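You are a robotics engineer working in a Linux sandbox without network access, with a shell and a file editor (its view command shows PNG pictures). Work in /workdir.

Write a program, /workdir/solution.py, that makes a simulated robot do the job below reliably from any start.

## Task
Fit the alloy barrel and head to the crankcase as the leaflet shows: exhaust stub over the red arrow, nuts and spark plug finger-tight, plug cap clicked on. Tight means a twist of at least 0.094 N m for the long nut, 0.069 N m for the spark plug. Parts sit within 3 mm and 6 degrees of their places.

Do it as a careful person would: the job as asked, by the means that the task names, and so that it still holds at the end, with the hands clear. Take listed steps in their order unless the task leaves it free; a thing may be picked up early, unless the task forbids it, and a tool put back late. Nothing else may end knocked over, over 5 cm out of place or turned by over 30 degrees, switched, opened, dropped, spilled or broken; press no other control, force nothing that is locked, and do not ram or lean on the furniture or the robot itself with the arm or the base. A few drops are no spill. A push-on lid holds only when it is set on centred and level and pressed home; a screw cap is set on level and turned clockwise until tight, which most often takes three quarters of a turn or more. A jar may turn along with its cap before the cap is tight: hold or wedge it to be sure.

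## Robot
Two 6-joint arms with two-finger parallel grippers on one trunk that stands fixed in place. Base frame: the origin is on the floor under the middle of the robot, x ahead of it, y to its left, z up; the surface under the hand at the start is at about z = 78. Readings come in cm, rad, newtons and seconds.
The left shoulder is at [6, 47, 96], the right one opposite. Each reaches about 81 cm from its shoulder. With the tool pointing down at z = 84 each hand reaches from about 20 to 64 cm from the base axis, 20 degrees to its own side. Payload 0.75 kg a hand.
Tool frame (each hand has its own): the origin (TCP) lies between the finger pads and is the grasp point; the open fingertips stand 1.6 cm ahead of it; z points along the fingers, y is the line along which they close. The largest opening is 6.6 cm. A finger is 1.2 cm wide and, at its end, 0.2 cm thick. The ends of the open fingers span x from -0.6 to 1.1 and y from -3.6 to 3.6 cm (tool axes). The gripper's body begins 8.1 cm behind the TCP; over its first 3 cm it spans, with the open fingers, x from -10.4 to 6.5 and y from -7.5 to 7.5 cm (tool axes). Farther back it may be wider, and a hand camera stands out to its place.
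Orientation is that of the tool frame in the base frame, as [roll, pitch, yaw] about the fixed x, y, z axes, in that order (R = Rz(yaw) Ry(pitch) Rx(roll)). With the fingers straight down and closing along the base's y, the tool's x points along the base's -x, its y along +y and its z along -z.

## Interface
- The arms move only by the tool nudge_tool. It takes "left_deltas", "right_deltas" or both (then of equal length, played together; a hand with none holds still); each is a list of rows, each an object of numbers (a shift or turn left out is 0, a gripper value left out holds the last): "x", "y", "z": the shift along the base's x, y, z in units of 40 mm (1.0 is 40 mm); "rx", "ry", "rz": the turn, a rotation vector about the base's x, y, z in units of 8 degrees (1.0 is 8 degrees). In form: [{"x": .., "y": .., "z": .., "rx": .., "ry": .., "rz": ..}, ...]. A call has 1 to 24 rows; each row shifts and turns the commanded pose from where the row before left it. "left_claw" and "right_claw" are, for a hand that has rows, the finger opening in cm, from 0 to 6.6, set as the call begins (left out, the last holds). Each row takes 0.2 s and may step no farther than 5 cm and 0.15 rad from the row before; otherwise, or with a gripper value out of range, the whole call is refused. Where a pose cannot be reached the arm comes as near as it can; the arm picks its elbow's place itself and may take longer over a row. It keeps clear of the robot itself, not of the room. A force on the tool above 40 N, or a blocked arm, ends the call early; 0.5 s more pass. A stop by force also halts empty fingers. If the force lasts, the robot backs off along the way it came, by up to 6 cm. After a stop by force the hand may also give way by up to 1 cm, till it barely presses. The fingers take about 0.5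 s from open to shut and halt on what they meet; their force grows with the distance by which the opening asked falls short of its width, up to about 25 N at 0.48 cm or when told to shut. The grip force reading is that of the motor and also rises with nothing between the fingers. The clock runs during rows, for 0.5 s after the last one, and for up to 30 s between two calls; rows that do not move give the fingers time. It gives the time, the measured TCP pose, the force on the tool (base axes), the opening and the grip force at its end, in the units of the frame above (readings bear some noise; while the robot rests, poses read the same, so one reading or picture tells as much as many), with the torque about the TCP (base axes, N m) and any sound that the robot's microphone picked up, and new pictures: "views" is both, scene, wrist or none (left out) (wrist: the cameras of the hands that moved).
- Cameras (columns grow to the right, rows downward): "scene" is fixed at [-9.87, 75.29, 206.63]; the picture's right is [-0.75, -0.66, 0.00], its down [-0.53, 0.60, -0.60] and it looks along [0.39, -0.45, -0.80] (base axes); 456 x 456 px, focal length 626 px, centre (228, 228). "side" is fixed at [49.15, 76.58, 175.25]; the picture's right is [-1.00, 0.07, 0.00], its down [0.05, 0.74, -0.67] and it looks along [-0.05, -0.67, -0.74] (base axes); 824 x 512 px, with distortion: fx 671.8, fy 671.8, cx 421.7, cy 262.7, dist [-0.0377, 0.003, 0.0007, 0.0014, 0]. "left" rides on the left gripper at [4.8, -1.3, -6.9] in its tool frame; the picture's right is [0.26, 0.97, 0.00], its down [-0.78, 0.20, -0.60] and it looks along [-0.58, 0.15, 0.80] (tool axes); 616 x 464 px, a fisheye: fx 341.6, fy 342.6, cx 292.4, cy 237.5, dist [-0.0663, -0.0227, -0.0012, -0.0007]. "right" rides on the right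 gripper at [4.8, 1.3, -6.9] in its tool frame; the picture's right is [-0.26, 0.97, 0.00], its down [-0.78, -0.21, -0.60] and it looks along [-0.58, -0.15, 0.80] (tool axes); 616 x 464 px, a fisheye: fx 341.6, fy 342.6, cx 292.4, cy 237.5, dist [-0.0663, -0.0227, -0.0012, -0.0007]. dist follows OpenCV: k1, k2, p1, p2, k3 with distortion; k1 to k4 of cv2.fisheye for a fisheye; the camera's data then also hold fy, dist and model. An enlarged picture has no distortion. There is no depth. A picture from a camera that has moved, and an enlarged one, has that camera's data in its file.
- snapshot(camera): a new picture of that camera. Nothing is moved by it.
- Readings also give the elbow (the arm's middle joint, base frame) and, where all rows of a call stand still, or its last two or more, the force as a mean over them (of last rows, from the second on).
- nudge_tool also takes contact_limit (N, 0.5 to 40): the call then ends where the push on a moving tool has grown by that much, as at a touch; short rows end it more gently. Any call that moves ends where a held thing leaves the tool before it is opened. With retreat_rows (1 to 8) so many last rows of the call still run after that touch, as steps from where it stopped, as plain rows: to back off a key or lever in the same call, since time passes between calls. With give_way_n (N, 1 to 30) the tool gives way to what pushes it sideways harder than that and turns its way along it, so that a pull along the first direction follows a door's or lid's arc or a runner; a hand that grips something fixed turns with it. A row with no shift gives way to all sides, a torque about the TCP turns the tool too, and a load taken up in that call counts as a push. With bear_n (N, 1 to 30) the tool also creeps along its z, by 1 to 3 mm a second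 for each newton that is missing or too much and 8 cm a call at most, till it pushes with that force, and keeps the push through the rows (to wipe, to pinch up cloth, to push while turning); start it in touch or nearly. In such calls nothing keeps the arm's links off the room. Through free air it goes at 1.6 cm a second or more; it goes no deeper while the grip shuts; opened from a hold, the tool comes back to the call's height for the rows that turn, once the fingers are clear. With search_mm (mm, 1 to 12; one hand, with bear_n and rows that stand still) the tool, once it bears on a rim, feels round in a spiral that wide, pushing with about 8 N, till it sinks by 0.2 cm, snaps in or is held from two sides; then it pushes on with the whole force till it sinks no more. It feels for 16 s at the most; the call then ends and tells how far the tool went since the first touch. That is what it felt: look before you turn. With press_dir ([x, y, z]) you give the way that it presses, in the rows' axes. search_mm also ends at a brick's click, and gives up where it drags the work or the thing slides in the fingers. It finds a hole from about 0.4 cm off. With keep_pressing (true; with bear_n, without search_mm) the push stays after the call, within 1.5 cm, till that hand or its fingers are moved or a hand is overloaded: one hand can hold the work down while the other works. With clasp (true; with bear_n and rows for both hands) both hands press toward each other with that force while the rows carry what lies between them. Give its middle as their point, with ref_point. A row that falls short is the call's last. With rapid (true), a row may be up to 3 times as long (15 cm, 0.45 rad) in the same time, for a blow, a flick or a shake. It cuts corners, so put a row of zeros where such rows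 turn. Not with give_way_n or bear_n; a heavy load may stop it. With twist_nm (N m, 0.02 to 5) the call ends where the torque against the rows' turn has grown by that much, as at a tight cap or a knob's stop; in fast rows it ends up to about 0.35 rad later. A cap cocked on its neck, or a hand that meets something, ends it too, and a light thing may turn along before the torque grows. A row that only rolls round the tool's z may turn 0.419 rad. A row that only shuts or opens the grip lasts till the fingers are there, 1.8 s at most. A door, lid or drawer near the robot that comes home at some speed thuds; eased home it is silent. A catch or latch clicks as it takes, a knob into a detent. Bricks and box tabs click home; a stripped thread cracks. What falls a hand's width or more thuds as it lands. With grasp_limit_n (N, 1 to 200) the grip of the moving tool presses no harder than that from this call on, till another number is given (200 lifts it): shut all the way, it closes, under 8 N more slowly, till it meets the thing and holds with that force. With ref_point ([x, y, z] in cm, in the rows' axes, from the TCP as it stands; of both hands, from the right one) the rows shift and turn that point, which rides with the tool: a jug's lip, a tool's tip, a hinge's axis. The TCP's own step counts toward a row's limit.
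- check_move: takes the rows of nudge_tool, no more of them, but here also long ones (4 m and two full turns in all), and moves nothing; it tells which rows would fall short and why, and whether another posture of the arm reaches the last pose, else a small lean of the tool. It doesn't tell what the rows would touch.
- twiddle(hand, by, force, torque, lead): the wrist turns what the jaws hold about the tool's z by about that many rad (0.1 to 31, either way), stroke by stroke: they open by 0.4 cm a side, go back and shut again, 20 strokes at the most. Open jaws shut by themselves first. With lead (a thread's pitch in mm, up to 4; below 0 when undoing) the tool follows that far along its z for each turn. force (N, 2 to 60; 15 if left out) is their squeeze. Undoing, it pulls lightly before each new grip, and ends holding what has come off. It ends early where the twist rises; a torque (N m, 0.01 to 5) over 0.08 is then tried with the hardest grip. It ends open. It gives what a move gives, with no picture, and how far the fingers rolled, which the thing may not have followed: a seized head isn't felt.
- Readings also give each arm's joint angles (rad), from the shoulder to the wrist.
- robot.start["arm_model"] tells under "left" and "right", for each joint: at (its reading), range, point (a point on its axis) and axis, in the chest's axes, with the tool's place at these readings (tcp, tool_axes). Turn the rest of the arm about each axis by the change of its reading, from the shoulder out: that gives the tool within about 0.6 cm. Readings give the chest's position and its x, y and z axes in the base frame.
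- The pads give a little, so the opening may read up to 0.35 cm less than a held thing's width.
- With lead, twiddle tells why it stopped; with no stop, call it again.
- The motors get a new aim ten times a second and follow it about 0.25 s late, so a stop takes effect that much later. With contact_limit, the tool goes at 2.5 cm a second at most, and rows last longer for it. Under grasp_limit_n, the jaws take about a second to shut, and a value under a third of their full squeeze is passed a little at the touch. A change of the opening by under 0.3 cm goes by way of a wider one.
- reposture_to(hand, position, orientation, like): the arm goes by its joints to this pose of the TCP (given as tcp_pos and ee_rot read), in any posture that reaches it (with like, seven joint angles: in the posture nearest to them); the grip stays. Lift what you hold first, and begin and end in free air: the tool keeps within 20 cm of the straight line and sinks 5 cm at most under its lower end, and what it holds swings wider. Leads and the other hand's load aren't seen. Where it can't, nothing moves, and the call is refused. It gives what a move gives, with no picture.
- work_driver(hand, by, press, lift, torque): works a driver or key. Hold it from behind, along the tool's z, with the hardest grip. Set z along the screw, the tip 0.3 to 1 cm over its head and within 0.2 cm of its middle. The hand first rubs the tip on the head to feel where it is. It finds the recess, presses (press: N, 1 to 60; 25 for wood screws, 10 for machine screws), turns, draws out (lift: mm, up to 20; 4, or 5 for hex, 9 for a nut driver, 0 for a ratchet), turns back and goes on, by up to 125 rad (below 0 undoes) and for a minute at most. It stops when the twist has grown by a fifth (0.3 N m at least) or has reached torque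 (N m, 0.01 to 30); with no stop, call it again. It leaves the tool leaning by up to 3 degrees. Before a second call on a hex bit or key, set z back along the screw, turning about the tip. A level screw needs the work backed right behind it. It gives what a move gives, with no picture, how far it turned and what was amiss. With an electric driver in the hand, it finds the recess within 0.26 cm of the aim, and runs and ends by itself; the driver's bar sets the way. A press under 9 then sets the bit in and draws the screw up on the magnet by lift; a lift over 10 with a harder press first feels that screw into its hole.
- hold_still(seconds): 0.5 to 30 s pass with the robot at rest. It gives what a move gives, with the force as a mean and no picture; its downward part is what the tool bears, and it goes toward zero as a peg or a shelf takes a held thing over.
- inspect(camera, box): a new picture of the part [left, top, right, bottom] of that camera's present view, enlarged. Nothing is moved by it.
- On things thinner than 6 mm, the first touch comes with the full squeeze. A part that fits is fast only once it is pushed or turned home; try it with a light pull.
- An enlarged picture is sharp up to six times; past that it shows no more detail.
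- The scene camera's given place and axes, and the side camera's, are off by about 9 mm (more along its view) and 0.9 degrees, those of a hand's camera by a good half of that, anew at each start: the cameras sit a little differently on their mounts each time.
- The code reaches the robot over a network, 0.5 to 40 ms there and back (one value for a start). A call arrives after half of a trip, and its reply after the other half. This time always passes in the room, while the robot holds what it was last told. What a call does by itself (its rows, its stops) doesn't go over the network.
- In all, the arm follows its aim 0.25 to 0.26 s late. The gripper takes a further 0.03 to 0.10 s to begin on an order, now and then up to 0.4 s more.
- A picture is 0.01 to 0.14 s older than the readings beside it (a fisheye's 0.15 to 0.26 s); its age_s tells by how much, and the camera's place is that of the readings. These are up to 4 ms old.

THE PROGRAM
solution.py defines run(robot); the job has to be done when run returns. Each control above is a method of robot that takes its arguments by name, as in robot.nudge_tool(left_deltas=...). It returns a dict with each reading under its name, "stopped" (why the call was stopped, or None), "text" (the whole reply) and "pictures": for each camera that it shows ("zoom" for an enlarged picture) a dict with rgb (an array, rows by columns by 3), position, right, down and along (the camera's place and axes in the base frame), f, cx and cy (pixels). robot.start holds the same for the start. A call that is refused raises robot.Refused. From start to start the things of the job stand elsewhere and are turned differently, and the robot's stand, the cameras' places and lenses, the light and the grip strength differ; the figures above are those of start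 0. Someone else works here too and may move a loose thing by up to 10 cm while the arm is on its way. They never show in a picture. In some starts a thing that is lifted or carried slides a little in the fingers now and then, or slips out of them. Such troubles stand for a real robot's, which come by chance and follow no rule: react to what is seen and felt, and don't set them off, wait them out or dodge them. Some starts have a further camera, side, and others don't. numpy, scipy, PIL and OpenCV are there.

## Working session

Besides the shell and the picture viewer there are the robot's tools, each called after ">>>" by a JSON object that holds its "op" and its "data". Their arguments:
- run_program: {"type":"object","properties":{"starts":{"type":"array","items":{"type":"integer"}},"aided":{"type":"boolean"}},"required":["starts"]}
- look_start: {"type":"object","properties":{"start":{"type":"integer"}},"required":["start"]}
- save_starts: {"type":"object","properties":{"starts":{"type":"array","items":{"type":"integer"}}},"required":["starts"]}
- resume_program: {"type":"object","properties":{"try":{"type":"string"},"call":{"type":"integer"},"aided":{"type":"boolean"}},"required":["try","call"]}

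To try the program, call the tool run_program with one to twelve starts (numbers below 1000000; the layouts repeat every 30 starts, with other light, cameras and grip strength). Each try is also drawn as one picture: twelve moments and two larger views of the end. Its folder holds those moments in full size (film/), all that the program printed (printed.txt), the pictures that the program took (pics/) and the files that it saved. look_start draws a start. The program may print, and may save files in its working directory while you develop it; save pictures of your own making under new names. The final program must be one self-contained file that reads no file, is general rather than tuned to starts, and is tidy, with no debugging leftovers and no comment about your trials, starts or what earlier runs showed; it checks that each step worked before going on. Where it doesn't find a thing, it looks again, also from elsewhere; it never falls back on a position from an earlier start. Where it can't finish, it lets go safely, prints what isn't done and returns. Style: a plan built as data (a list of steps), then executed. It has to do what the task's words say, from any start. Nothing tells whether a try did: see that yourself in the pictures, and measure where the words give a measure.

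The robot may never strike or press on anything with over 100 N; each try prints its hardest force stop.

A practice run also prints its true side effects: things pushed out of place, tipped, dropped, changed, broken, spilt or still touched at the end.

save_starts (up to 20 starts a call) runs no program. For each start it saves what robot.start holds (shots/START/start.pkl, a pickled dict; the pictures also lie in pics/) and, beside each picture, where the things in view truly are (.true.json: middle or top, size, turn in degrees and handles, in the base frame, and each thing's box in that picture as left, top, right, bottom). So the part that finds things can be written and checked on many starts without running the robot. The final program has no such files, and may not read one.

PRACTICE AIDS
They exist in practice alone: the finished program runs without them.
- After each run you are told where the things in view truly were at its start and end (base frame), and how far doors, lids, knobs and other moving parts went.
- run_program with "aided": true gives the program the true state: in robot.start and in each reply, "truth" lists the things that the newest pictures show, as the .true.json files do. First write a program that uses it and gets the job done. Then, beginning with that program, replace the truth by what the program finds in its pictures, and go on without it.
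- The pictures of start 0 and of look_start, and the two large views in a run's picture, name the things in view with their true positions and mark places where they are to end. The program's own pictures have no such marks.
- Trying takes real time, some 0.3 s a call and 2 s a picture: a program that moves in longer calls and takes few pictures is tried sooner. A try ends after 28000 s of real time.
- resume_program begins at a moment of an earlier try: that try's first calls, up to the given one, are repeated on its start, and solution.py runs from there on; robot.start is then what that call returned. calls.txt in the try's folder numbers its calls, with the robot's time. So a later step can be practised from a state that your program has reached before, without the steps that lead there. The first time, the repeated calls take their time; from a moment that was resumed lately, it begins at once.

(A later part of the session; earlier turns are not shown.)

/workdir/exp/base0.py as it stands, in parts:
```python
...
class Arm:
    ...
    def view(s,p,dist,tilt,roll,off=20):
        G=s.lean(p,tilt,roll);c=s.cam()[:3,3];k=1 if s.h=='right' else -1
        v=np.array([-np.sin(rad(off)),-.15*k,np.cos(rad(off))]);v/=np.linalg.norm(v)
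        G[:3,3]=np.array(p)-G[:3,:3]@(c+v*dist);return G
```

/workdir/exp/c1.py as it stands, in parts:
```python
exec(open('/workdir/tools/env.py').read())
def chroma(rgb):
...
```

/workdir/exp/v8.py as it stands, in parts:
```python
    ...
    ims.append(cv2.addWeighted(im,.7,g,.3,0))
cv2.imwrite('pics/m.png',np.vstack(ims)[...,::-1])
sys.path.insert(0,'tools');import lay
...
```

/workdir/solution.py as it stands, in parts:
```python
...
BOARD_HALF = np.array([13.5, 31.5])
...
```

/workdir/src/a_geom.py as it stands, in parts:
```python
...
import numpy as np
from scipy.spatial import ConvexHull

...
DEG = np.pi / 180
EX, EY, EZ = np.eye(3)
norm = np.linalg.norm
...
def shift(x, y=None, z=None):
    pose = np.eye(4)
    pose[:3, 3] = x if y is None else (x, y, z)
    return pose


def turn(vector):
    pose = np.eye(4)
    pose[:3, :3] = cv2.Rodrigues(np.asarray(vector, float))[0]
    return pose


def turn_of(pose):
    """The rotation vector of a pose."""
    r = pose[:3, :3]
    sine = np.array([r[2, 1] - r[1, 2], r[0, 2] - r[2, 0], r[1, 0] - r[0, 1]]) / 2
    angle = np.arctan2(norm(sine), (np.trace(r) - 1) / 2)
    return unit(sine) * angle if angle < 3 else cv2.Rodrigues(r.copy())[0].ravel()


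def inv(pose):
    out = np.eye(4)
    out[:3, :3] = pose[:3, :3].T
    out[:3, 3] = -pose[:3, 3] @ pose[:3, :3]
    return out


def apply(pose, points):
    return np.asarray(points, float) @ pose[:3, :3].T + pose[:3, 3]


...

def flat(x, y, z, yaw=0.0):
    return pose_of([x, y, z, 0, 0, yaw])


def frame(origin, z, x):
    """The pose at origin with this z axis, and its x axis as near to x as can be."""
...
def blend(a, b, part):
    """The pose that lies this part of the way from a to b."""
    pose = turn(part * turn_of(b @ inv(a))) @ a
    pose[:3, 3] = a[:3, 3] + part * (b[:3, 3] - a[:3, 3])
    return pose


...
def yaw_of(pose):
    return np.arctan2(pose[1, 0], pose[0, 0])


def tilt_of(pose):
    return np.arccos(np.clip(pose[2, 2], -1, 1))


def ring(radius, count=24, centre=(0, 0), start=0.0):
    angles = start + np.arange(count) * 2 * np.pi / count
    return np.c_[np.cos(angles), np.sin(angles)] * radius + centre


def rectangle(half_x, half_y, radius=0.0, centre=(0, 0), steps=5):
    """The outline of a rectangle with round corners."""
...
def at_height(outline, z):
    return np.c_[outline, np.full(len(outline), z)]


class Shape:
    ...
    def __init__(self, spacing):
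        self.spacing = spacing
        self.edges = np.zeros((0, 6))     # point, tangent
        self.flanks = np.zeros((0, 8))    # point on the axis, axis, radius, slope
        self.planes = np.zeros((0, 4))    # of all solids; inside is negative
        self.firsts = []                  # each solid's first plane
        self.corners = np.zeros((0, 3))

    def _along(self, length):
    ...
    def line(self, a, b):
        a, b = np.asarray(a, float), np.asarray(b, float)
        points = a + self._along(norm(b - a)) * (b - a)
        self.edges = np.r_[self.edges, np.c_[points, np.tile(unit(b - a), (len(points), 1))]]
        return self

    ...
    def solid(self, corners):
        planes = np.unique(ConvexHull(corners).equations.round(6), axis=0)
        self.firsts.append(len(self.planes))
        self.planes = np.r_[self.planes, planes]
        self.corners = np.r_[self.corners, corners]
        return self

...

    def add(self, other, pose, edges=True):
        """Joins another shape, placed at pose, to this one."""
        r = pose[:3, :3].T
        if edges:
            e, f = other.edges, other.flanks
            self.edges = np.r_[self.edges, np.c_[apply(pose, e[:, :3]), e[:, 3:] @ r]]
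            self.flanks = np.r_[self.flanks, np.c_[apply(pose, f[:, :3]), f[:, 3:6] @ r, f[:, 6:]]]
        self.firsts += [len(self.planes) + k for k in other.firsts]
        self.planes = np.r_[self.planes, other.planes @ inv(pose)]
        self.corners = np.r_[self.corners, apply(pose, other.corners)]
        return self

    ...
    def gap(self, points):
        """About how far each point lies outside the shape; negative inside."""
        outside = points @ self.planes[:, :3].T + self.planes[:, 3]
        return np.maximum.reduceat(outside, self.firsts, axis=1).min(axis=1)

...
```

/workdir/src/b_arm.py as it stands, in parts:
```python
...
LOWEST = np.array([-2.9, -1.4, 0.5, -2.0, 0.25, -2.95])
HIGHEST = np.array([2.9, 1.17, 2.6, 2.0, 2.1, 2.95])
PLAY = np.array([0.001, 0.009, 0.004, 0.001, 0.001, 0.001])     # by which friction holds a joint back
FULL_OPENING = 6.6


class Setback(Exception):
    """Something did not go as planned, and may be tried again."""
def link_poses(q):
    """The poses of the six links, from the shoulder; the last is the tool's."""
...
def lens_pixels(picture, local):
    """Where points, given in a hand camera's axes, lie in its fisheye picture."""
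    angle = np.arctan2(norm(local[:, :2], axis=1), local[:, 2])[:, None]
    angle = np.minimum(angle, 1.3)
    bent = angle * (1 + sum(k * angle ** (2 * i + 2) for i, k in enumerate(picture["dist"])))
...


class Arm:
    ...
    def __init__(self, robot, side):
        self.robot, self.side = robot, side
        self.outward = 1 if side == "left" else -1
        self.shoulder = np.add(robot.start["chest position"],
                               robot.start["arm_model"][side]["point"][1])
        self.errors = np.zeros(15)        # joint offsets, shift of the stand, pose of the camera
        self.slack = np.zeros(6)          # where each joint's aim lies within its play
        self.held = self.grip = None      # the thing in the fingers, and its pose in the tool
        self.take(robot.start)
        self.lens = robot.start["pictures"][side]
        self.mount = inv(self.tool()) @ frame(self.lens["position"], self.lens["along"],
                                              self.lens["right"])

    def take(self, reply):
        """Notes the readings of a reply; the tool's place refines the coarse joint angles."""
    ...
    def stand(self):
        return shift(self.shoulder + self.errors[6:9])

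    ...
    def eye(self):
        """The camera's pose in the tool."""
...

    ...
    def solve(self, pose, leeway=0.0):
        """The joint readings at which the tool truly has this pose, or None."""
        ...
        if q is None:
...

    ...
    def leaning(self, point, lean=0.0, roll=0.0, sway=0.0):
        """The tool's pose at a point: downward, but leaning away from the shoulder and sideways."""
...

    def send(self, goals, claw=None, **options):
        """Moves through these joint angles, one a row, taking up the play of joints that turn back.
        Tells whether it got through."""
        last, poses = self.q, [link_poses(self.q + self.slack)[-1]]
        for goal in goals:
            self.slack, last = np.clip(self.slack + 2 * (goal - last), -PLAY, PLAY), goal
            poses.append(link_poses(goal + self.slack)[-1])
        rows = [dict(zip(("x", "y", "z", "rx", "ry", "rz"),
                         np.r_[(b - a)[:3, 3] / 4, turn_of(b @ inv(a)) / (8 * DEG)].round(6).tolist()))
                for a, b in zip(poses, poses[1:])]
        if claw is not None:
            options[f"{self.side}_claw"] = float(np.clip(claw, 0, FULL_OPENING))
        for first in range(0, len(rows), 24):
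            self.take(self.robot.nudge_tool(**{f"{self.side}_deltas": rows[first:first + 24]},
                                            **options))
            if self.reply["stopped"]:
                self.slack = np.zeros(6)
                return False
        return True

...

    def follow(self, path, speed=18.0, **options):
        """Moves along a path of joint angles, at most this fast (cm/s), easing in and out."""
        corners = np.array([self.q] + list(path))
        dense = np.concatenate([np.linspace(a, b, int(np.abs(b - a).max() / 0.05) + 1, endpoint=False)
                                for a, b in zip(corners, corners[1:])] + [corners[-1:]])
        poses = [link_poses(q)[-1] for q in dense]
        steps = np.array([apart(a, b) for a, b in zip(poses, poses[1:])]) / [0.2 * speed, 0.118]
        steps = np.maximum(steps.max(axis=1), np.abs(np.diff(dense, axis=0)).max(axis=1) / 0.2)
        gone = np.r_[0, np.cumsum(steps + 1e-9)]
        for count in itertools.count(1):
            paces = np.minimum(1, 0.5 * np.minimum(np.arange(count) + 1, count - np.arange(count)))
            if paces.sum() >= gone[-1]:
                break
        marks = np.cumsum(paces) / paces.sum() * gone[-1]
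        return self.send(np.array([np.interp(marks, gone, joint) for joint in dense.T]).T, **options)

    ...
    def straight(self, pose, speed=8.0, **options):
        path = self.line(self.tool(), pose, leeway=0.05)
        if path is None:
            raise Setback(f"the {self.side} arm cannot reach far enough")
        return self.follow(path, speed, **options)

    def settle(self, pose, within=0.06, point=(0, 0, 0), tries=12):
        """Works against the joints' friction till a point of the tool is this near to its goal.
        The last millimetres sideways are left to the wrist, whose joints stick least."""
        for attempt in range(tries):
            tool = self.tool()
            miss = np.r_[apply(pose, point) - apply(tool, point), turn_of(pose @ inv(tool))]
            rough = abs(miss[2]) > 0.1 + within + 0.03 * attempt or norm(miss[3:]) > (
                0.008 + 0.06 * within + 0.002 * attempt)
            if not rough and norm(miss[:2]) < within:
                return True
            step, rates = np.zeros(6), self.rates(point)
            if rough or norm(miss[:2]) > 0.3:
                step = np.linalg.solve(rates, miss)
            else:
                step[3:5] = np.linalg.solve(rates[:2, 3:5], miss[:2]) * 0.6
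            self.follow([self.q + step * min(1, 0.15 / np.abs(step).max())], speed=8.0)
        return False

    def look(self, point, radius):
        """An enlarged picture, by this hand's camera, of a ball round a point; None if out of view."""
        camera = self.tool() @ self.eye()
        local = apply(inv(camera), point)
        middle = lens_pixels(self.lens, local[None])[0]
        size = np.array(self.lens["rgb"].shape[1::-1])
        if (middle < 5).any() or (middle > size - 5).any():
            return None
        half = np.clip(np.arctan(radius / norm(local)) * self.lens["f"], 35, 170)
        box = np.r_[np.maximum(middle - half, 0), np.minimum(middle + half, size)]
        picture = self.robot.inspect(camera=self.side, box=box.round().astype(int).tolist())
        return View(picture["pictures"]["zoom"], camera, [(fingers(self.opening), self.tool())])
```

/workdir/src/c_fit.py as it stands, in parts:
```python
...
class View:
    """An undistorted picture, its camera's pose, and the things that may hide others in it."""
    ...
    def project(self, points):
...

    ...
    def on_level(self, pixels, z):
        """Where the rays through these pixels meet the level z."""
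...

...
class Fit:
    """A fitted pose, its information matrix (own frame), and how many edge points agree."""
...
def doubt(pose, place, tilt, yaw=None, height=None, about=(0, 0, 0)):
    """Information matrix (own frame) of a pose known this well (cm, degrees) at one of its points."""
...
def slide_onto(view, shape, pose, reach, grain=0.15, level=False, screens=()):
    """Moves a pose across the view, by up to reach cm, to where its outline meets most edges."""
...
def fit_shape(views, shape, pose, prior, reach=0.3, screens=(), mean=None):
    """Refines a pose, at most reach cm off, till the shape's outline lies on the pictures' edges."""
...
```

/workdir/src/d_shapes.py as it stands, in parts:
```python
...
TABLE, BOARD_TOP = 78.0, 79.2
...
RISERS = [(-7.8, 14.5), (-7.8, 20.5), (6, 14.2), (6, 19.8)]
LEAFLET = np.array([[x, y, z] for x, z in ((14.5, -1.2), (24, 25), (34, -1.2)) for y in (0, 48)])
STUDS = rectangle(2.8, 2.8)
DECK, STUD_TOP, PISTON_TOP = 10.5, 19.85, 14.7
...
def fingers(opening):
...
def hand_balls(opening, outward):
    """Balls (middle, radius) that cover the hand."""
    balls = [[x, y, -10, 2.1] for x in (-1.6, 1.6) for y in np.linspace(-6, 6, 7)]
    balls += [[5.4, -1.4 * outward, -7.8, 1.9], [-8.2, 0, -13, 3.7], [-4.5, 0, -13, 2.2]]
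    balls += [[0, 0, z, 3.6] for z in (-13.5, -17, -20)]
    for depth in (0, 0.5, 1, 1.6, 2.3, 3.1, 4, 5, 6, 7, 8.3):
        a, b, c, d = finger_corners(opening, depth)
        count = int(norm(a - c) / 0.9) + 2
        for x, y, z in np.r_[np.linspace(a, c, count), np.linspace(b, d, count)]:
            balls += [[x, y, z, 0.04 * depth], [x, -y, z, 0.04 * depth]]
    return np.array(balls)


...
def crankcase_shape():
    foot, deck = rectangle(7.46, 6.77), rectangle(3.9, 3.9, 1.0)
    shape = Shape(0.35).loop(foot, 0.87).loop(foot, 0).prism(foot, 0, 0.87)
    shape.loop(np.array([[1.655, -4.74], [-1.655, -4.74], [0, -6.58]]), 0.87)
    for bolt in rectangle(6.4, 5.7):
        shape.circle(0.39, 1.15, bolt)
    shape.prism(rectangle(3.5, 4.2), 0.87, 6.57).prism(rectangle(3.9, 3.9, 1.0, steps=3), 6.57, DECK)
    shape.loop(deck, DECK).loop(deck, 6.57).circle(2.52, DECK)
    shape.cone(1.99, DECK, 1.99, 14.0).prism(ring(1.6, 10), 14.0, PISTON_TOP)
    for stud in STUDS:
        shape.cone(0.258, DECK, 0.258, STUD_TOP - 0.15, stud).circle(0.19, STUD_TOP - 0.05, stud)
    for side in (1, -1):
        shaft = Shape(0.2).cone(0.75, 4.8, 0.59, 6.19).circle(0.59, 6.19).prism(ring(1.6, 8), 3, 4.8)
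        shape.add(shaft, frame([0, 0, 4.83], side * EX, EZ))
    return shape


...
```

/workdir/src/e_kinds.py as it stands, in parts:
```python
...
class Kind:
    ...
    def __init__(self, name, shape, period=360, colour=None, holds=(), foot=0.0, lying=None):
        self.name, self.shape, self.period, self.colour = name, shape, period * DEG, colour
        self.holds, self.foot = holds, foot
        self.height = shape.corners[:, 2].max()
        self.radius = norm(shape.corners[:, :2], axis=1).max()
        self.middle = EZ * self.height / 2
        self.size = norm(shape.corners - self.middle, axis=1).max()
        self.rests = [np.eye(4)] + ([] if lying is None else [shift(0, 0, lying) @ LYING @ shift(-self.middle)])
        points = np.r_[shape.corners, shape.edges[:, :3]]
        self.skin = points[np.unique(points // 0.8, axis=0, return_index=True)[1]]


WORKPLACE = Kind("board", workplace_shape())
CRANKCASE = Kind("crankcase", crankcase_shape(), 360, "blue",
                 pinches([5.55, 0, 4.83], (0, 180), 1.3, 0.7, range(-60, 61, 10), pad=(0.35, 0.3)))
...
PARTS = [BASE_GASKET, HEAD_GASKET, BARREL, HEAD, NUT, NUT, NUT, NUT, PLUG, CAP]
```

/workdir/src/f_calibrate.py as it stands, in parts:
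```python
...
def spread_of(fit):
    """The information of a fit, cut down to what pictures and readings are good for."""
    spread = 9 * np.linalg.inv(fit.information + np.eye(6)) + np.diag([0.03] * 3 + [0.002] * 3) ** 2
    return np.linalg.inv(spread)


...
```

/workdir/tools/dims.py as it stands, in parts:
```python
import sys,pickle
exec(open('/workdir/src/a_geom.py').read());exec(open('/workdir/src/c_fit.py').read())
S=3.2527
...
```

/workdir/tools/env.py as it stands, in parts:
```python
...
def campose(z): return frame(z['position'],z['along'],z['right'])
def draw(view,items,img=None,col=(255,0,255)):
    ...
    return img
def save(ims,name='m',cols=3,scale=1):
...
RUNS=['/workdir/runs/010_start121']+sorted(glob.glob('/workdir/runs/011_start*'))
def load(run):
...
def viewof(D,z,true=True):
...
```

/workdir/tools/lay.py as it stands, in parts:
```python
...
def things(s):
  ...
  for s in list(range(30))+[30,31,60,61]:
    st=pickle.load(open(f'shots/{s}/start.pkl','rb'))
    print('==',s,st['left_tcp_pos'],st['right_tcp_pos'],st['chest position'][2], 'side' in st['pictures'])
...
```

```bash
cd /workdir; cat > exp/t1.py <<'E'
exec(open('/workdir/tools/env.py').read())
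sys.path.insert(0,'/workdir/tools');from lay import things
ims=[]
for s in range(30):
    st=pickle.load(open(f'shots/{s}/start.pkl','rb'))
    if 'side' not in st['pictures']: continue
    z=st['pictures']['side'];v=View(z,campose(z));b=[t for t in things(s) if 'board' in t['name']][0]
    B=flat(*b['centre'][:2],79.2,(b['yaw']+90)*DEG);im=v.rgb.copy()
    P=v.project(apply(B,LEAFLET)).astype(int)
    for i,j in itertools.combinations(range(6),2):
        if i//2==j//2 or i%2==j%2: cv2.line(im,tuple(map(int,P[i])),tuple(map(int,P[j])),(255,0,255),1)
    cv2.polylines(im,[v.project(apply(B,at_height(rectangle(*BOARD_HALF),0))).astype(np.int32)],True,(255,0,255))
    cv2.putText(im,str(s),(10,30),0,1,(255,255,0),2);ims.append(cv2.resize(im,None,fx=.5,fy=.5,interpolation=cv2.INTER_AREA))
ims=ims[:16]
while len(ims)%4: ims.append(0*ims[0])
cv2.imwrite('pics/m.png',np.vstack([np.hstack(ims[i:i+4]) for i in range(0,len(ims),4)])[...,::-1])
E
python3 exp/t1.py
```

```text
(no output)
```

View /workdir/pics/m.png

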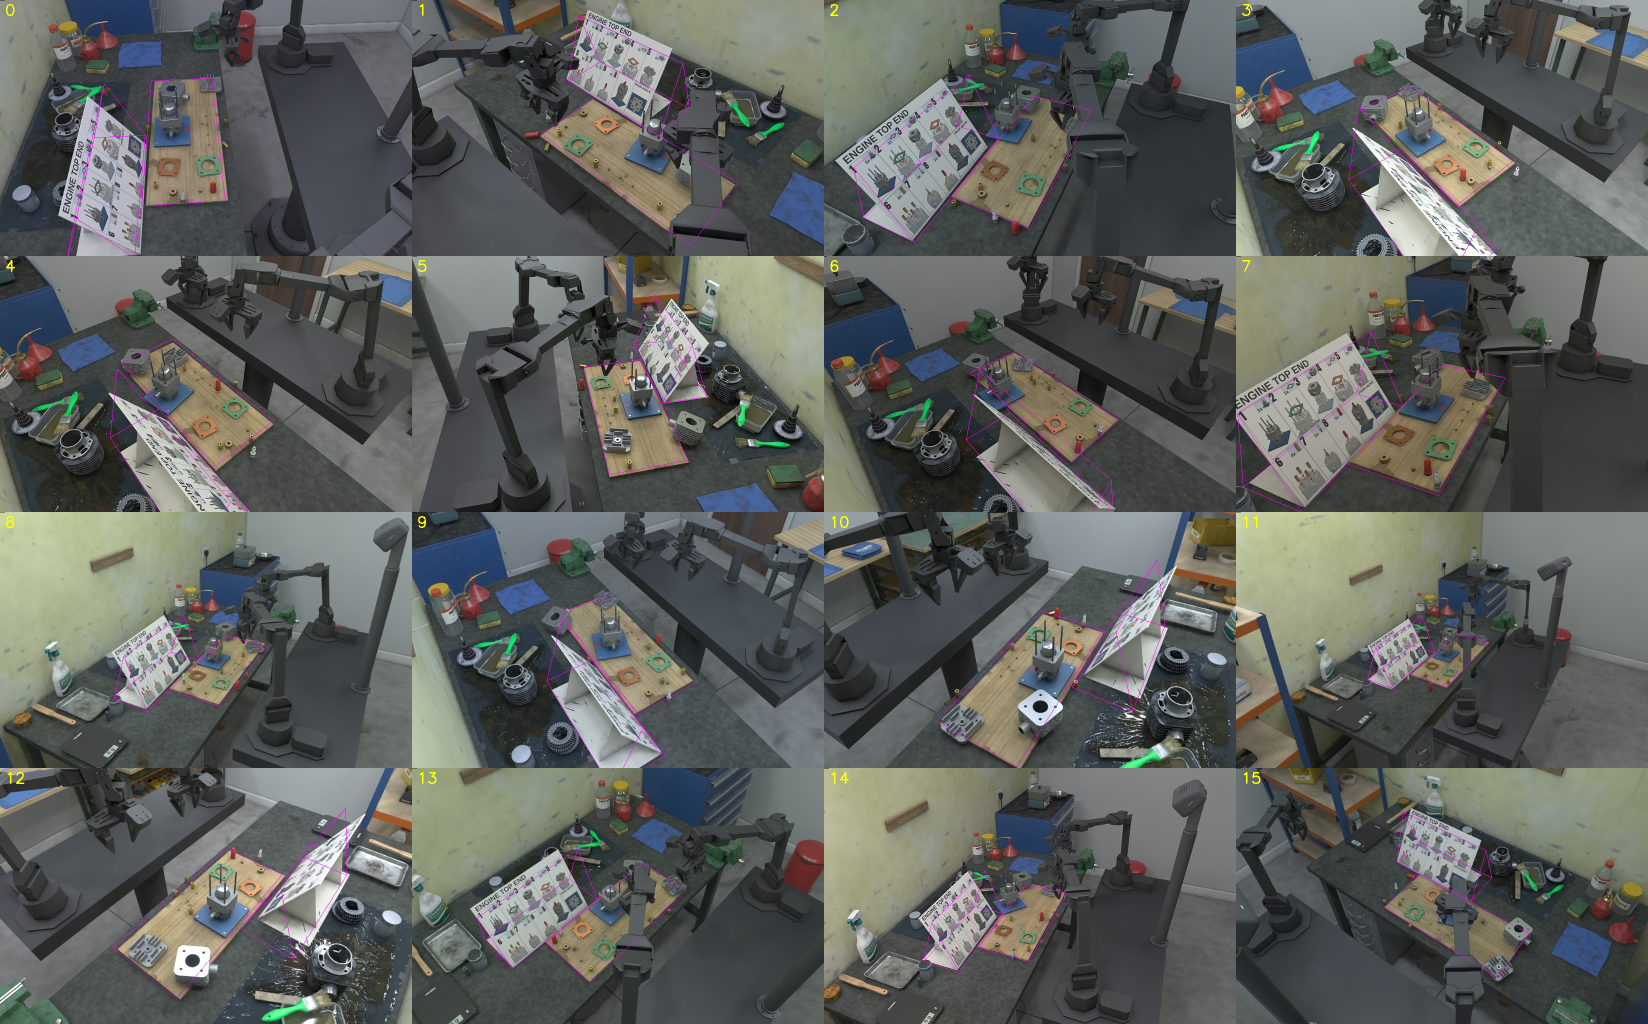

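```bash
cd /workdir; python3 - <<'E'
p='/workdir/src/d_shapes.py';s=open(p).read()
s=s.replace("((14.5, -1.2), (24, 25), (34, -1.2))","((14.6, -1.2), (24.4, 25.5), (35, -1.2))")
s=s.replace("STUDS = rectangle(2.8, 2.8)","FOOT_HALF = np.array([7.46, 6.77])\nSTUDS = rectangle(2.8, 2.8)").replace("rectangle(7.46, 6.77)","rectangle(*FOOT_HALF)")
s=s.replace('''    """Balls (middle, radius) that cover the hand."""
    balls = [[x, y, -10, 2.1] for x in (-1.6, 1.6) for y in np.linspace(-6, 6, 7)]
    balls += [[5.4, -1.4 * outward, -7.8, 1.9], [-8.2, 0, -13, 3.7], [-4.5, 0, -13, 2.2]]
    balls += [[0, 0, z, 3.6] for z in (-13.5, -17, -20)]''','''    """Balls (middle, radius) that cover the hand, its body with some room to spare."""
    balls = [[x, y, -10, 2.5] for x in (-1.6, 1.6) for y in np.linspace(-6, 6, 7)]
    balls += [[5.4, -1.4 * outward, -7.8, 2.2], [-8.2, 0, -13, 4.1], [-4.5, 0, -13, 2.6]]
    balls += [[0, 0, z, 4.0] for z in (-13.5, -17, -20)]''')
open(p,'w').write(s)

p='/workdir/src/b_arm.py';s=open(p).read()
s=s.replace('''        self.held = self.grip = None ''','''        self.steady = False               # whether it has come to rest for a picture
        self.held = self.grip = None ''')
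s=s.replace('''        self.lens = robot.start["pictures"][side]
''','''        self.aim = link_poses(self.q)[-1]  # the commanded pose
        self.lens = robot.start["pictures"][side]
''')
a=s.index('    def send(');b=s.index('    def follow(')
s=s[:a]+'''    def command(self, poses, claw=None, **options):
        """Shifts and turns the commanded pose by the steps between these poses, one a row."""
        steps = [np.r_[(b - a)[:3, 3], turn_of(b @ inv(a))] for a, b in zip(poses, poses[1:])]
        rows = [dict(zip(ROW_KEYS, (step / ROW_UNITS).round(6).tolist())) for step in steps]
        for step in steps:
            self.aim = moved(self.aim, step)
        self.steady = claw is None and not np.any(np.round(steps, 6))
        stop_expected = bool(options)
        if claw is not None:
            options[f"{self.side}_claw"] = float(np.clip(claw, 0, FULL_OPENING))
        for first in range(0, len(rows), 24):
            self.take(self.robot.nudge_tool(**{f"{self.side}_deltas": rows[first:first + 24]},
                                            **options))
            if self.reply["stopped"]:
                self.restart()
                if stop_expected:
                    return
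                raise Setback(f"the {self.side} arm was stopped: {self.reply['stopped']}")

    def restart(self):
        """Notes that the robot has set its aim to where the tool is."""
        self.aim, self.slack, self.steady = link_poses(self.q)[-1], np.zeros(6), False

    def send(self, goals, **options):
        """Moves through these joint angles, one a row, taking up the play of joints that turn back."""
        last, poses = self.q, [link_poses(self.q + self.slack)[-1]]
        for goal in goals:
            self.slack, last = np.clip(self.slack + 2 * (goal - last), -PLAY, PLAY), goal
            poses.append(link_poses(goal + self.slack)[-1])
        self.command(poses, **options)

    def stay(self, rows=1, **options):
        self.send([self.q] * rows, **options)

    def jaws(self, opening):
        if opening == 0 or abs(opening - self.opening) > 0.1:
            self.stay(3, claw=opening)

    def lead(self):
        """By how much the commanded pose is shifted and turned from the tool."""
        tool = link_poses(self.q)[-1]
        return np.r_[(self.aim - tool)[:3, 3], turn_of(self.aim @ inv(tool))]

    def ease(self, lead):
        """Takes a push off the tool, by going back to the lead that it had before."""
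        goal = moved(link_poses(self.q)[-1], lead)
        self.command([blend(self.aim, goal, part) for part in np.linspace(0, 1, 7)])

'''+s[b:]
s=s.replace("FULL_OPENING = 6.6\n",'FULL_OPENING = 6.6\nROW_KEYS, ROW_UNITS = ("x", "y", "z", "rx", "ry", "rz"), np.repeat([4, 8 * DEG], 3)\n')
s=s.replace("        return self.send(np.array([np.interp","        self.send(np.array([np.interp")
s=s.replace('''        return self.follow(path, speed, **options)
''','''        self.follow(path, speed, **options)

    def lift(self, by, speed=8.0):
        self.straight(shift(0, 0, by) @ self.tool(), speed)

    def sink(self, height, push, speed=3.0):
        """Goes straight down to a height, or till its aim lies push cm beyond what is in the way.
        Tells how far above the height it is left."""
        behind, left = 0.0, self.tool()[2, 3] - height
        for _ in range(16):
            if left < 0.04 or behind > push:
                break
            step, before = min(left, 2.0), left
            self.lift(-step, speed)
            left = self.tool()[2, 3] - height
            behind += step - (before - left)
        return left
''')
a=s.index('    def look(')
s=s[:a]+'''    def look(self, points, margin):
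        """An enlarged picture, by this hand's camera, of some points and a margin round them;
        None if they are out of view."""
        if not self.steady:
            self.stay()
        camera = self.tool() @ self.eye()
        local = apply(inv(camera), np.atleast_2d(points))
        pixels, size = lens_pixels(self.lens, local), np.array(self.lens["rgb"].shape[1::-1])
        inside = ((pixels > 0) & (pixels < size)).all(axis=1)
        if not inside.any():
            return None
        low, high = pixels[inside].min(axis=0), pixels[inside].max(axis=0)
        half = (high - low).max() / 2 + np.arctan(margin / norm(local.mean(axis=0))) * self.lens["f"]
        half = np.clip(half, 35, 190)
        middle = np.clip((low + high) / 2, half, size - half)
        box = np.r_[middle - half, middle + half].round().astype(int).tolist()
        picture = self.robot.inspect(camera=self.side, box=box)["pictures"]["zoom"]
        return View(picture, camera, [(fingers(self.opening), self.tool())])
'''
open(p,'w').write(s)
p='/workdir/src/a_geom.py';s=open(p).read()
s=s.replace('''def flat(''','''def moved(pose, six):
    """A pose after a shift, and a turn about its own origin, both in base axes."""
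    out = turn(six[3:]) @ pose
    out[:3, 3] = pose[:3, 3] + six[:3]
    return out


def flat(''')
s=s.replace('''    pose = turn(part * turn_of(b @ inv(a))) @ a
    pose[:3, 3] = a[:3, 3] + part * (b[:3, 3] - a[:3, 3])
    return pose
''','''    return moved(a, part * np.r_[(b - a)[:3, 3], turn_of(b @ inv(a))])
''')
open(p,'w').write(s)
E
sed -i 's/^from scipy.spatial import ConvexHull/from scipy.sparse.csgraph import dijkstra\nfrom scipy.spatial import ConvexHull/' src/a_geom.py
cat > src/g_scene.py <<'E'
# ---------------------------------------------------------------- the scene, and ways through it

TRANSIT = 2.0           # room kept on the way from one place to another
SAFE_HEIGHT = 102.0     # what the hand keeps above while the scene is unknown


class Thing:
    def __init__(self, kind, pose=None):
        self.kind = kind
        self.pose = pose        # None while it is not known
        self.last = None        # where it was before it went missing
        self.seat = None        # the seat that it is meant for

    def middle(self):
        return apply(self.pose, self.kind.middle)

    def lose(self):
        if self.pose is not None:
            self.last, self.pose = self.middle(), None


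class Scene:
    """Where things are, and how an arm gets about between them."""

    def __init__(self, arms):
        self.arms = arms
        self.board, self.engine = Thing(WORKPLACE), Thing(CRANKCASE)
        self.parts = [Thing(kind) for kind in PARTS]
        self.surveyed = False
        self.chance = np.random.default_rng(0)

    def standing(self, *but):
        """The known things that are in no hand, but for these."""
        skip = list(but) + [arm.held for arm in self.arms]
        return [thing for thing in [self.board, self.engine] + self.parts
                if thing.pose is not None and thing not in skip]

    def on_board(self, points):
        """Points in the board's frame."""
        return apply(inv(self.board.pose), points)

    def inside_board(self, point):
        """How far a point lies inside the board's rim; negative beside it."""
        return (BOARD_HALF - np.abs(self.on_board(point)[:2])).min()

    def level_at(self, point):
        return BOARD_TOP if self.inside_board(point) > 0 else TABLE

    def clearance(self, arm, q, opening=None, load=None, things=None):
        """The least gap between the things and an arm with its load (points in the tool's frame)."""
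        links = [arm.stand() @ pose for pose in link_poses(q + arm.errors[:6])]
        balls = hand_balls(round(arm.opening if opening is None else opening, 1), arm.outward)
        if load is not None:
            balls = np.r_[balls, at_height(load, 0)]
        forearm = np.linspace(links[2][:3, 3], links[3][:3, 3], 10)
        points = np.r_[apply(links[-1], balls[:, :3]), forearm]
        radii = np.r_[balls[:, 3], np.full(len(forearm), 4.0)]
        least = 2 * TRANSIT if self.surveyed else (points[:, 2] - radii).min() - SAFE_HEIGHT
        for thing in self.standing() if things is None else things:
            local = apply(inv(thing.pose), points)
            near = norm(local - thing.kind.middle, axis=1) - radii < thing.kind.size + least
            if near.any():
                least = min(least, (thing.kind.shape.gap(local[near]) - radii[near]).min())
        return least

    def reach(self, arm, pose, rise, opening, things, load=None):
        """The joint angles for a pose that the tool can come straight down to from rise higher."""
        q, above = arm.solve(pose), arm.solve(shift(0, 0, rise) @ pose)
        if q is None or above is None or np.abs(q - above).max() > 1:
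            return None
        if self.clearance(arm, q, opening, None, things) < 0.0:
            return None
        path = arm.line(pose, shift(0, 0, rise) @ pose)
        free = path and all(self.clearance(arm, step, opening, load, things) > 0.15 for step in path)
        return q if free else None

    def home(self, arm):
        return arm.solve(arm.leaning([30, 34 * arm.outward, 113], 5 * DEG))

    def waypoints(self, arm, goal):
        """Postures by way of which an arm might get to a goal: raised, drawn in, and at random."""
        nodes = [arm.q, goal]
        for q in np.linspace(arm.q, goal, 4):
            nodes += [q + [0, -up, 0, 0, up, 0] for up in (0.07, 0.15, 0.27, 0.42, 0.6)]
            nodes += [q + [0, -up - 0.2, 0.35, 0, up - 0.15, 0] for up in (0.0, 0.2)]
            nodes.append(np.r_[q[0], self.home(arm)[1:5], q[5]])
            nodes += list(q + self.chance.normal([0, -0.25, 0, 0, 0.1, 0], 0.2, (4, 6)))
        return np.r_[nodes[:2], np.clip(nodes[2:], LOWEST, HIGHEST)]

    def route(self, arm, goal):
        """A short way to a posture that keeps clear of everything, and a load over the table."""
        load = apply(arm.grip, arm.held.kind.skin) if arm.held else None
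        nodes = self.waypoints(arm, goal)
        places = np.array([arm.tool(q)[:3, 3] for q in nodes])
        levers = np.array([50, 50, 40, 20, 20, 10])
        ends = [(q, self.clearance(arm, q, load=load) - 0.15) for q in nodes[:2]]

        @functools.lru_cache(None)
        def free(i, j):
            steps = np.linspace(nodes[i], nodes[j], int(norm((nodes[i] - nodes[j]) * levers) / 1.5) + 2)
            return all(self.clearance(arm, q, load=load)
                       >= min([TRANSIT] + [room + 0.1 * norm((q - end) * levers) for end, room in ends])
                       for q in self.chance.permutation(steps))

        costs = norm(places - places[:, None], axis=2) + 4 * norm(nodes - nodes[:, None], axis=2) + 2
        if arm.held:
            costs[:, self.on_board(places)[:, 0] < -BOARD_HALF[0]] += 100
        while True:
            lengths, before = dijkstra(costs, indices=0, return_predecessors=True)
            if not np.isfinite(lengths[1]):
                raise Setback(f"the {arm.side} arm finds no free way")
            way = [1]
            while way[0] != 0:
                way.insert(0, before[way[0]])
            blocked = next((edge for edge in zip(way, way[1:]) if not free(*edge)), None)
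            if blocked is None:
                return nodes[way[1:]]
            costs[blocked] = costs[blocked[::-1]] = np.inf

    def park(self, arm):
        if np.abs(arm.q - self.home(arm)).max() > 0.2:
            arm.follow(self.route(arm, self.home(arm)))

    def go(self, arm, goal):
        """Takes an arm to a posture, once the other one is out of the way."""
        if goal is None:
            raise Setback(f"the {arm.side} arm cannot reach far enough")
        for other in self.arms:
            if other is not arm:
                self.park(other)
        arm.follow(self.route(arm, goal), 12.0 if arm.held else 16.0)
E
```

```text
(no output)
```

```bash
cd /workdir; python3 - <<'E'
p='/workdir/src/a_geom.py';s=open(p).read()
s=s.replace('''        self.corners = np.zeros((0, 3))
''','''        self.solids = []                  # each solid's corners
''')
s=s.replace("        self.corners = np.r_[self.corners, corners]\n","        self.solids.append(corners)\n")
s=s.replace("        self.corners = np.r_[self.corners, apply(pose, other.corners)]\n","        self.solids += [apply(pose, corners) for corners in other.solids]\n")
s=s.replace('''    def add(self, other, pose, edges=True):
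        """Joins another shape, placed at pose, to this one."""
        r = pose[:3, :3].T
        if edges:
            e, f = other.edges, other.flanks
            self.edges = np.r_[self.edges, np.c_[apply(pose, e[:, :3]), e[:, 3:] @ r]]
            self.flanks = np.r_[self.flanks, np.c_[apply(pose, f[:, :3]), f[:, 3:6] @ r, f[:, 6:]]]
''','''    def add(self, other, pose):
        """Joins another shape, placed at pose, to this one."""
        r, e, f = pose[:3, :3].T, other.edges, other.flanks
        self.edges = np.r_[self.edges, np.c_[apply(pose, e[:, :3]), e[:, 3:] @ r]]
        self.flanks = np.r_[self.flanks, np.c_[apply(pose, f[:, :3]), f[:, 3:6] @ r, f[:, 6:]]]
''')
open(p,'w').write(s)
p='/workdir/src/e_kinds.py';s=open(p).read()
s=s.replace("        self.height = shape.corners[:, 2].max()","        corners = np.concatenate(shape.solids)\n        self.height = corners[:, 2].max()").replace("shape.corners","corners")
open(p,'w').write(s)
E
cat > src/h_recognise.py <<'E'
# ---------------------------------------------------------------- recognising things in a picture

GOOD_FIT = 0.75         # the share of a shape's edges that a picture has to bear out
PLAIN_WOOD = np.array([0.1, 0.22, 4.9])
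COLOURS = {             # ranges of red over green, green over blue and brightness, against the wood's
    "wood": ((-0.06, 0.06), (-0.09, 0.09), (-0.7, 0.5)),
    "brass": ((-0.08, 0.16), (0.12, 1.2), (-1.3, 1)),
    "copper": ((0.1, 0.45), (-0.04, 0.35), (-1, 1)),
    "red": ((0.42, 2), (-0.4, 0.1), (-2.5, 1)),
    "green": ((-1, -0.3), (-0.1, 0.25), (-1, 1)),
    "blue": ((-0.8, -0.25), (-0.75, -0.36), (-1.5, 1)),
    "metal": ((-0.24, -0.06), (-0.38, -0.13), (-1.2, 1)),
}


def tints(view):
    """For each pixel, the logarithms of red over green, green over blue, and green."""
    red, green, blue = np.log(cv2.GaussianBlur(view.rgb.astype(np.float32), (0, 0), 1.2) + 8).T
    return np.array([red - green, green - blue, green]).T


def wood_tint(view):
    """The tint that a camera gives to the board."""
    seen, tint = tints(view)[::3, ::3].reshape(-1, 3), PLAIN_WOOD
    for width in (0.11, 0.08, 0.05):
        near = (norm((seen - tint) * [1, 1, 0.12], axis=1) < width) & (seen[:, :2].sum(axis=1) > 0.14)
        if near.sum() > 300:
            tint = np.median(seen[near], axis=0)
    return tint


def coloured(view, wood, colour):
    low, high = np.transpose(COLOURS[colour]) + wood
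    return cv2.inRange(tints(view), low, high) > 0


def covered(view, solids):
    """The pixels on which these convex solids (lists of corners) lie."""
    mask, back = np.zeros(view.rgb.shape[:2], np.uint8), inv(view.pose)
    for corners in solids:
        pairs = (corners[:, None] + corners).reshape(-1, 3) / 2
        ahead = pairs[apply(back, pairs)[:, 2] > 1]
        if len(ahead) > 2:
            cv2.fillConvexPoly(mask, cv2.convexHull(view.project(ahead).astype(np.int32)), 1)
    return mask > 0


def level_grid(low, high, step, z):
    x, y = np.meshgrid(np.arange(low[0], high[0], step), np.arange(low[1], high[1], step), indexing="ij")
    return np.dstack([x, y, np.full_like(x, z)])


def from_above(view, mask, grid):
    """A mask of the picture, laid on a level grid of points."""
    return cv2.remap(mask.astype(np.float32), view.project(grid).astype(np.float32), None, cv2.INTER_LINEAR)


def find_board(views, woods):
    """The board's pose: the rectangle of its size that holds most wood, then fitted by its edges."""
    grid = level_grid((10, -80), (90, 80), 0.5, BOARD_TOP)
    wood = np.max([from_above(view, coloured(view, tint, "wood"), grid)
                   for view, tint in zip(views, woods)], axis=0)
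    fits = []
    for yaw in np.arange(-8, 9, 2) * DEG:
        corners = apply(flat(40, 75, 0, yaw), at_height(rectangle(*2 * BOARD_HALF), 0))
        stencil = cv2.fillConvexPoly(np.zeros((81, 151), np.float32), corners[:, 1::-1].round().astype(int), 1)
        filled = cv2.filter2D(wood, -1, stencil / stencil.sum(), borderType=cv2.BORDER_CONSTANT)
        best = grid[filled > filled.max() - 0.003].mean(axis=0)
        fits.append((filled.max(), flat(*best, yaw)))
    filled, pose = max(fits, key=lambda fit: fit[0])
    for reach in (1.6, 0.5):
        pose = fit_shape(views, WORKPLACE.shape, pose, doubt(pose, 1, 0.01, 2, 0.005), reach).pose
    return pose if filled > 0.4 else None


def blobs(view, mask, kind):
    """Points, at about a resting thing's height, where a mask has a patch as large as that thing."""
    step, width = (0.2, 0.5) if kind.radius < 2 else (0.5, 0.45 * kind.radius)
    height = BOARD_TOP + (1.0 if kind is CRANKCASE else 0.6 * kind.height)
    middle = view.on_level(view.size / 2, height)[0]
    grid = level_grid(middle - 36, middle + 36, step, height)
    share = cv2.GaussianBlur(from_above(view, mask, grid), (0, 0), width / step)
    span = int(1.5 * min(kind.size, 6) / step) | 1
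    peaks = (share > 0.2) & (share == cv2.dilate(share, np.ones((span, span))))
    points = []
    for point in grid[peaks][np.argsort(-share[peaks])]:
        if all(norm(point - other) > 0.8 * kind.size for other in points):
            points.append(point)
    return points


def resting_doubt(kind, pose, slop, settled=True):
    """How well a pose is known when a thing lies flat, or may lean on something."""
    return doubt(pose, 0.5 + slop, (0.5 if settled else 8) + 1.2 * slop, 15 if kind.period or tilt_of(pose) > 0.3 else 0.1,
                 (0.08 if settled else 0.6) + 0.5 * slop, kind.middle)


def merit(fit):
    return fit.share - 3 / (fit.count + 10)


def guesses(kind, leaning):
    """Poses, about its foot point, in which a thing might rest flat or lean on something."""
    small = kind.radius < 2
    rests = kind.rests
    if leaning and small:
        rests = [shift(0, 0, kind.middle[2] * abs(math.cos(tilt)) + 0.6 * math.sin(tilt)) @ turn(EX * tilt)
                 @ shift(-kind.middle) for tilt in np.array([25, 50, 72, 108]) * DEG]
    elif leaning:
        rests = [turn([*axis, 0]) for tilt in (7, 20) for axis in ring(tilt * DEG, 8 if tilt > 10 else 4)]
    for rest in rests:
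        period = kind.period if tilt_of(rest) < 0.01 or not small else 2 * np.pi
        for yaw in np.arange(0, period or 0.1, (15 if small or leaning else 10) * DEG):
            yield turn(EZ * yaw) @ rest


def recognise(view, kind, point, levels, slop, screens, leaning=False):
    """The best fit of a kind of thing near the line of sight to a point; slop (cm) is how far off
    the camera's pose may put it."""
    pixel, tried = view.project(point), []
    for level, guess in itertools.product(levels, guesses(kind, leaning)):
        anchor = apply(guess, EZ * 0.87 if kind is CRANKCASE else kind.middle)
        pose = shift(view.on_level(pixel, level + anchor[2])[0] - anchor) @ guess
        tried.append(slide_onto(view, kind.shape, pose, 0.6 * kind.size, 0.05 + 0.035 * kind.size,
                                True, screens))
    fits = []
    for pose, _ in sorted(tried, key=lambda entry: -entry[1])[:6]:
        prior, fit = resting_doubt(kind, pose, slop, not leaning), Fit(pose)
        for reach in (0.2 + 0.06 * kind.size, 0.1 + 0.02 * kind.size):
            fit = fit_shape([view], kind.shape, fit.pose, prior, reach, screens, pose)
        fits.append(fit)
    return max(fits, key=merit)
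E
cat > exp/t2.py <<'E'
exec(open('/workdir/tools/env.py').read())
KIND={k.name:k for k in PARTS+[CRANKCASE]}
for r in RUNS:
    D=load(r);T=[z for z in D['log'] if z['tag']=='tile'];V=[viewof(D,z) for z in T]
    W={h:wood_tint(V[k]) for h,k in (('right',2),('left',6))};t=time.time()
    B=find_board(V,[W[z['hand']] for z in T]);b=[t for t in D['truth'] if 'board' in t['name']][0]
    print(r[-3:],W['right'],W['left'],'board err',B[:2,3]-b['centre'][:2],(yaw_of(B)/DEG-b['yaw']-90).round(1),round(time.time()-t,1))
E
export OMP_NUM_THREADS=1 OPENBLAS_NUM_THREADS=1; python3 exp/t2.py
```

```text
121 [0.07 0.18 4.95] [0.05 0.18 5.08] board err [-0.26 -0.13] 0.2 0.2
120 [0.06 0.19 4.98] [0.04 0.17 4.92] board err [ 0.25 -0.24] 0.4 0.1
122 [0.03 0.2  4.99] [0.05 0.22 5.07] board err [-0.79  0.45] 0.3 0.2
125 [0.12 0.27 4.87] [0.1  0.25 4.91] board err [-0.11  0.16] 0.8 0.2
127 [0.08 0.2  4.95] [0.16 0.25 4.96] board err [-0.6   0.09] -0.2 0.2
129 [0.11 0.24 5.12] [0.09 0.24 5.02] board err [-0.66  0.29] -0.4 0.2
135 [0.09 0.23 4.92] [0.06 0.22 4.91] board err [-0.28  0.02] 0.5 0.1
138 [0.09 0.23 4.94] [0.1  0.26 4.95] board err [-0.34  0.09] 0.7 0.1
139 [0.05 0.23 5.15] [0.07 0.23 5.01] board err [-0.11 -0.  ] -0.2 0.2
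142 [0.08 0.24 4.91] [0.07 0.23 4.81] board err [-0.1   0.13] -0.2 0.2
144 [0.09 0.23 4.95] [0.07 0.22 4.82] board err [-0.06  0.12] -0.1 0.2
147 [0.07 0.2  5.04] [0.07 0.18 5.17] board err [-0.1  -0.15] -0.1 0.2
```

```bash
cd /workdir; cat > exp/t3.py <<'E'
exec(open('/workdir/tools/env.py').read())
KIND={k.name:k for k in [CRANKCASE,BASE_GASKET,HEAD_GASKET,BARREL,HEAD,NUT,CAP,PLUG]}
ims=[]
for r in [RUNS[int(k)] for k in sys.argv[1:]]:
    D=load(r);T=[z for z in D['log'] if z['tag']=='tile'];V=[viewof(D,z) for z in T]
    W={h:wood_tint(V[k]) for h,k in (('right',2),('left',6))}
    B=find_board(V,[W[z['hand']] for z in T]);found=[]
    for name,kind in KIND.items():
      t0=time.time();out=[]
      for i in (2,1,6,3,0,7,4,5):
        v,z=V[i],T[i]
        if sum(k is kind for k,_ in found)>=(4 if kind is NUT else 1): break
        sol=[apply(B,s) for s in WORKPLACE.shape.solids[-3:]]+[apply(p,s) for sh,p in v.screens for s in sh.solids]+[apply(p,s) for k,p in found for s in k.shape.solids]
        m=coloured(v,W[z['hand']],kind.colour)&~(cv2.dilate(covered(v,sol).astype(np.uint8),np.ones((13,13)))>0)&covered(v,[apply(B,at_height(rectangle(21,47,centre=(2,-2)),0))])
        if kind.colour=='metal': m&=covered(v,[apply(B,at_height(rectangle(*BOARD_HALF-.8),0))])|(tints(v)[...,2]>W[z['hand']][2]-.2)
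        for p in blobs(v,m,kind)[:5]:
            if any(k is kind and norm(apply(q,k.middle)[:2]-p[:2])<k.size for k,q in found): continue
            ins=(BOARD_HALF-np.abs(apply(inv(B),p)[:2])).min();lv=[l for l,c in((BOARD_TOP,ins>-kind.size),(TABLE,ins<2 and kind.size<4)) if c]or[TABLE]
            sc=[(k.shape,q) for k,q in found if norm(q[:2,3]-p[:2])<15]
            f=recognise(v,kind,p,lv,.5,sc);tag=''
            if merit(f)<.75 and kind.size>4 and abs(ins)<6: f=recognise(v,kind,p,lv[:1],.5,sc,True);tag='L'
            d=min([norm(apply(f.pose,kind.middle)[:2]-t['centre'][:2]) for t in D['truth'] if t['name']==name]+[99])
            out.append(f'[{i}]{tag} {merit(f):.2f} d{d:.1f} t{tilt_of(f.pose)/DEG:.0f}')
            if merit(f)>.7: found.append((kind,f.pose))
            if sum(k is kind for k,_ in found)>=(4 if kind is NUT else 1): break
      print(r[-3:],name,round(time.time()-t0,1),'s',' | '.join(out))
    ims+=[draw(V[i],[(k.shape,p) for k,p in found]) for i in (1,2,6)]
save(ims[:6],cols=3,scale=.8)
E
export OMP_NUM_THREADS=1 OPENBLAS_NUM_THREADS=1; (python3 exp/t3.py 0 1 2 > /tmp/a.txt &  python3 exp/t3.py 3 4 5 >/tmp/b.txt; wait); cat /tmp/a.txt /tmp/b.txt
```

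```text
121 crankcase 0.5 s [2] 0.90 d0.3 t1
121 base gasket 0.1 s [6] 0.98 d0.6 t0
121 copper head gasket 0.1 s [6] 0.99 d0.6 t1
121 alloy barrel 0.3 s [2] 0.88 d1.0 t1
121 cylinder head 0.7 s [2]L 0.90 d0.3 t9
121 long nut 0.7 s [2] 0.94 d0.3 t3 | [6] 0.70 d0.7 t1 | [3] 0.82 d0.2 t0 | [7] 0.75 d0.4 t90 | [7] 0.81 d0.1 t0
121 plug cap 0.2 s [7] 0.89 d1.8 t89
121 spark plug 0.3 s [2] 0.45 d63.1 t91 | [1] 0.86 d60.8 t92
120 crankcase 0.3 s [2] 0.94 d0.6 t1
120 base gasket 0.1 s [2] 0.95 d0.8 t1
120 copper head gasket 0.1 s [2] 0.98 d0.8 t1
120 alloy barrel 0.3 s [2] 0.92 d1.1 t1
120 cylinder head 0.1 s [2] 0.96 d0.7 t1
120 long nut 1.3 s [2] 0.67 d0.3 t92 | [2] 0.96 d0.7 t6 | [6] 0.82 d0.7 t1 | [6] 0.85 d0.7 t90 | [6] 0.57 d5.3 t88 | [4] 0.61 d8.0 t91 | [5] 0.89 d0.7 t2
120 plug cap 0.2 s [6] 0.73 d0.9 t1
120 spark plug 1.5 s [2] 0.56 d46.9 t88 | [1] 0.18 d74.0 t90 | [1] 0.47 d56.4 t89 | [1] 0.55 d47.8 t90 | [1] 0.51 d60.6 t92 | [1] 0.57 d49.2 t89 | [6] 0.90 d0.7 t1
122 crankcase 0.5 s [2] 0.93 d0.7 t2
122 base gasket 0.1 s [6] 0.97 d0.4 t1
122 copper head gasket 0.1 s [6] 0.99 d0.4 t1
122 alloy barrel 0.3 s [2] 0.87 d1.0 t1
122 cylinder head 0.3 s [3] 0.99 d0.4 t0
122 long nut 0.7 s [2] 0.83 d0.6 t0 | [6] 0.88 d0.2 t1 | [6] 0.87 d0.4 t1 | [3] 0.88 d0.8 t2
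122 plug cap 0.3 s [7] 0.89 d1.3 t4
122 spark plug 0.5 s [1] 0.55 d48.8 t1 | [7] 0.90 d0.9 t1
125 crankcase 0.5 s [2] 0.94 d0.7 t1
125 base gasket 0.1 s [6] 0.97 d0.5 t1
125 copper head gasket 0.1 s [2] 0.98 d1.0 t1
125 alloy barrel 0.3 s [1] 0.78 d1.2 t8
125 cylinder head 0.4 s [1] 0.65 d1.0 t6 | [3] 0.98 d0.6 t0
125 long nut 0.9 s [2] 0.84 d0.9 t1 | [2] 0.80 d0.6 t1 | [3] 0.57 d17.5 t92 | [0] 0.78 d0.5 t1 | [7] 0.93 d1.0 t91
125 plug cap 0.1 s [3] 0.93 d2.1 t4
125 spark plug 0.3 s [1] 0.40 d52.2 t91 | [1] 0.72 d54.1 t4
127 crankcase 0.3 s [2] 0.83 d0.2 t0
127 base gasket 0.1 s [6] 0.98 d0.3 t1
127 copper head gasket 0.1 s [2] 0.96 d0.1 t1
127 alloy barrel 0.4 s [2] 0.67 d25.2 t1 | [1] 0.72 d23.6 t9
127 cylinder head 0.8 s [1]L 0.42 d24.4 t24
127 long nut 0.8 s [2] 0.85 d0.4 t0 | [2] 0.91 d0.2 t0 | [3] 0.75 d0.6 t3 | [3] 0.96 d0.4 t2
127 plug cap 0.2 s [7] 0.72 d0.9 t0
127 spark plug 0.6 s [1] 0.63 d60.3 t90 | [3] 0.52 d45.2 t86 | [3] 0.71 d61.8 t91
129 crankcase 0.3 s [2] 0.97 d0.3 t1
129 base gasket 0.1 s [6] 0.98 d0.3 t0
129 copper head gasket 0.1 s [6] 0.99 d0.3 t1
129 alloy barrel 2.7 s [2]L 0.61 d25.9 t18 | [1]L 0.78 d25.7 t8
129 cylinder head 0.2 s 
129 long nut 0.8 s [6] 0.91 d0.5 t6 | [7] 0.90 d0.9 t0 | [7] 0.62 d0.4 t1 | [4] 0.86 d0.1 t1
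129 plug cap 0.3 s [7] 0.70 d1.2 t1
129 spark plug 1.4 s [2] 0.61 d60.7 t89 | [2] 0.66 d58.5 t90 | [6] 0.42 d42.7 t92 | [3] 0.43 d61.3 t91 | [0] 0.59 d61.4 t91 | [7] 0.64 d58.3 t90 | [4] 0.86 d0.5 t1
```

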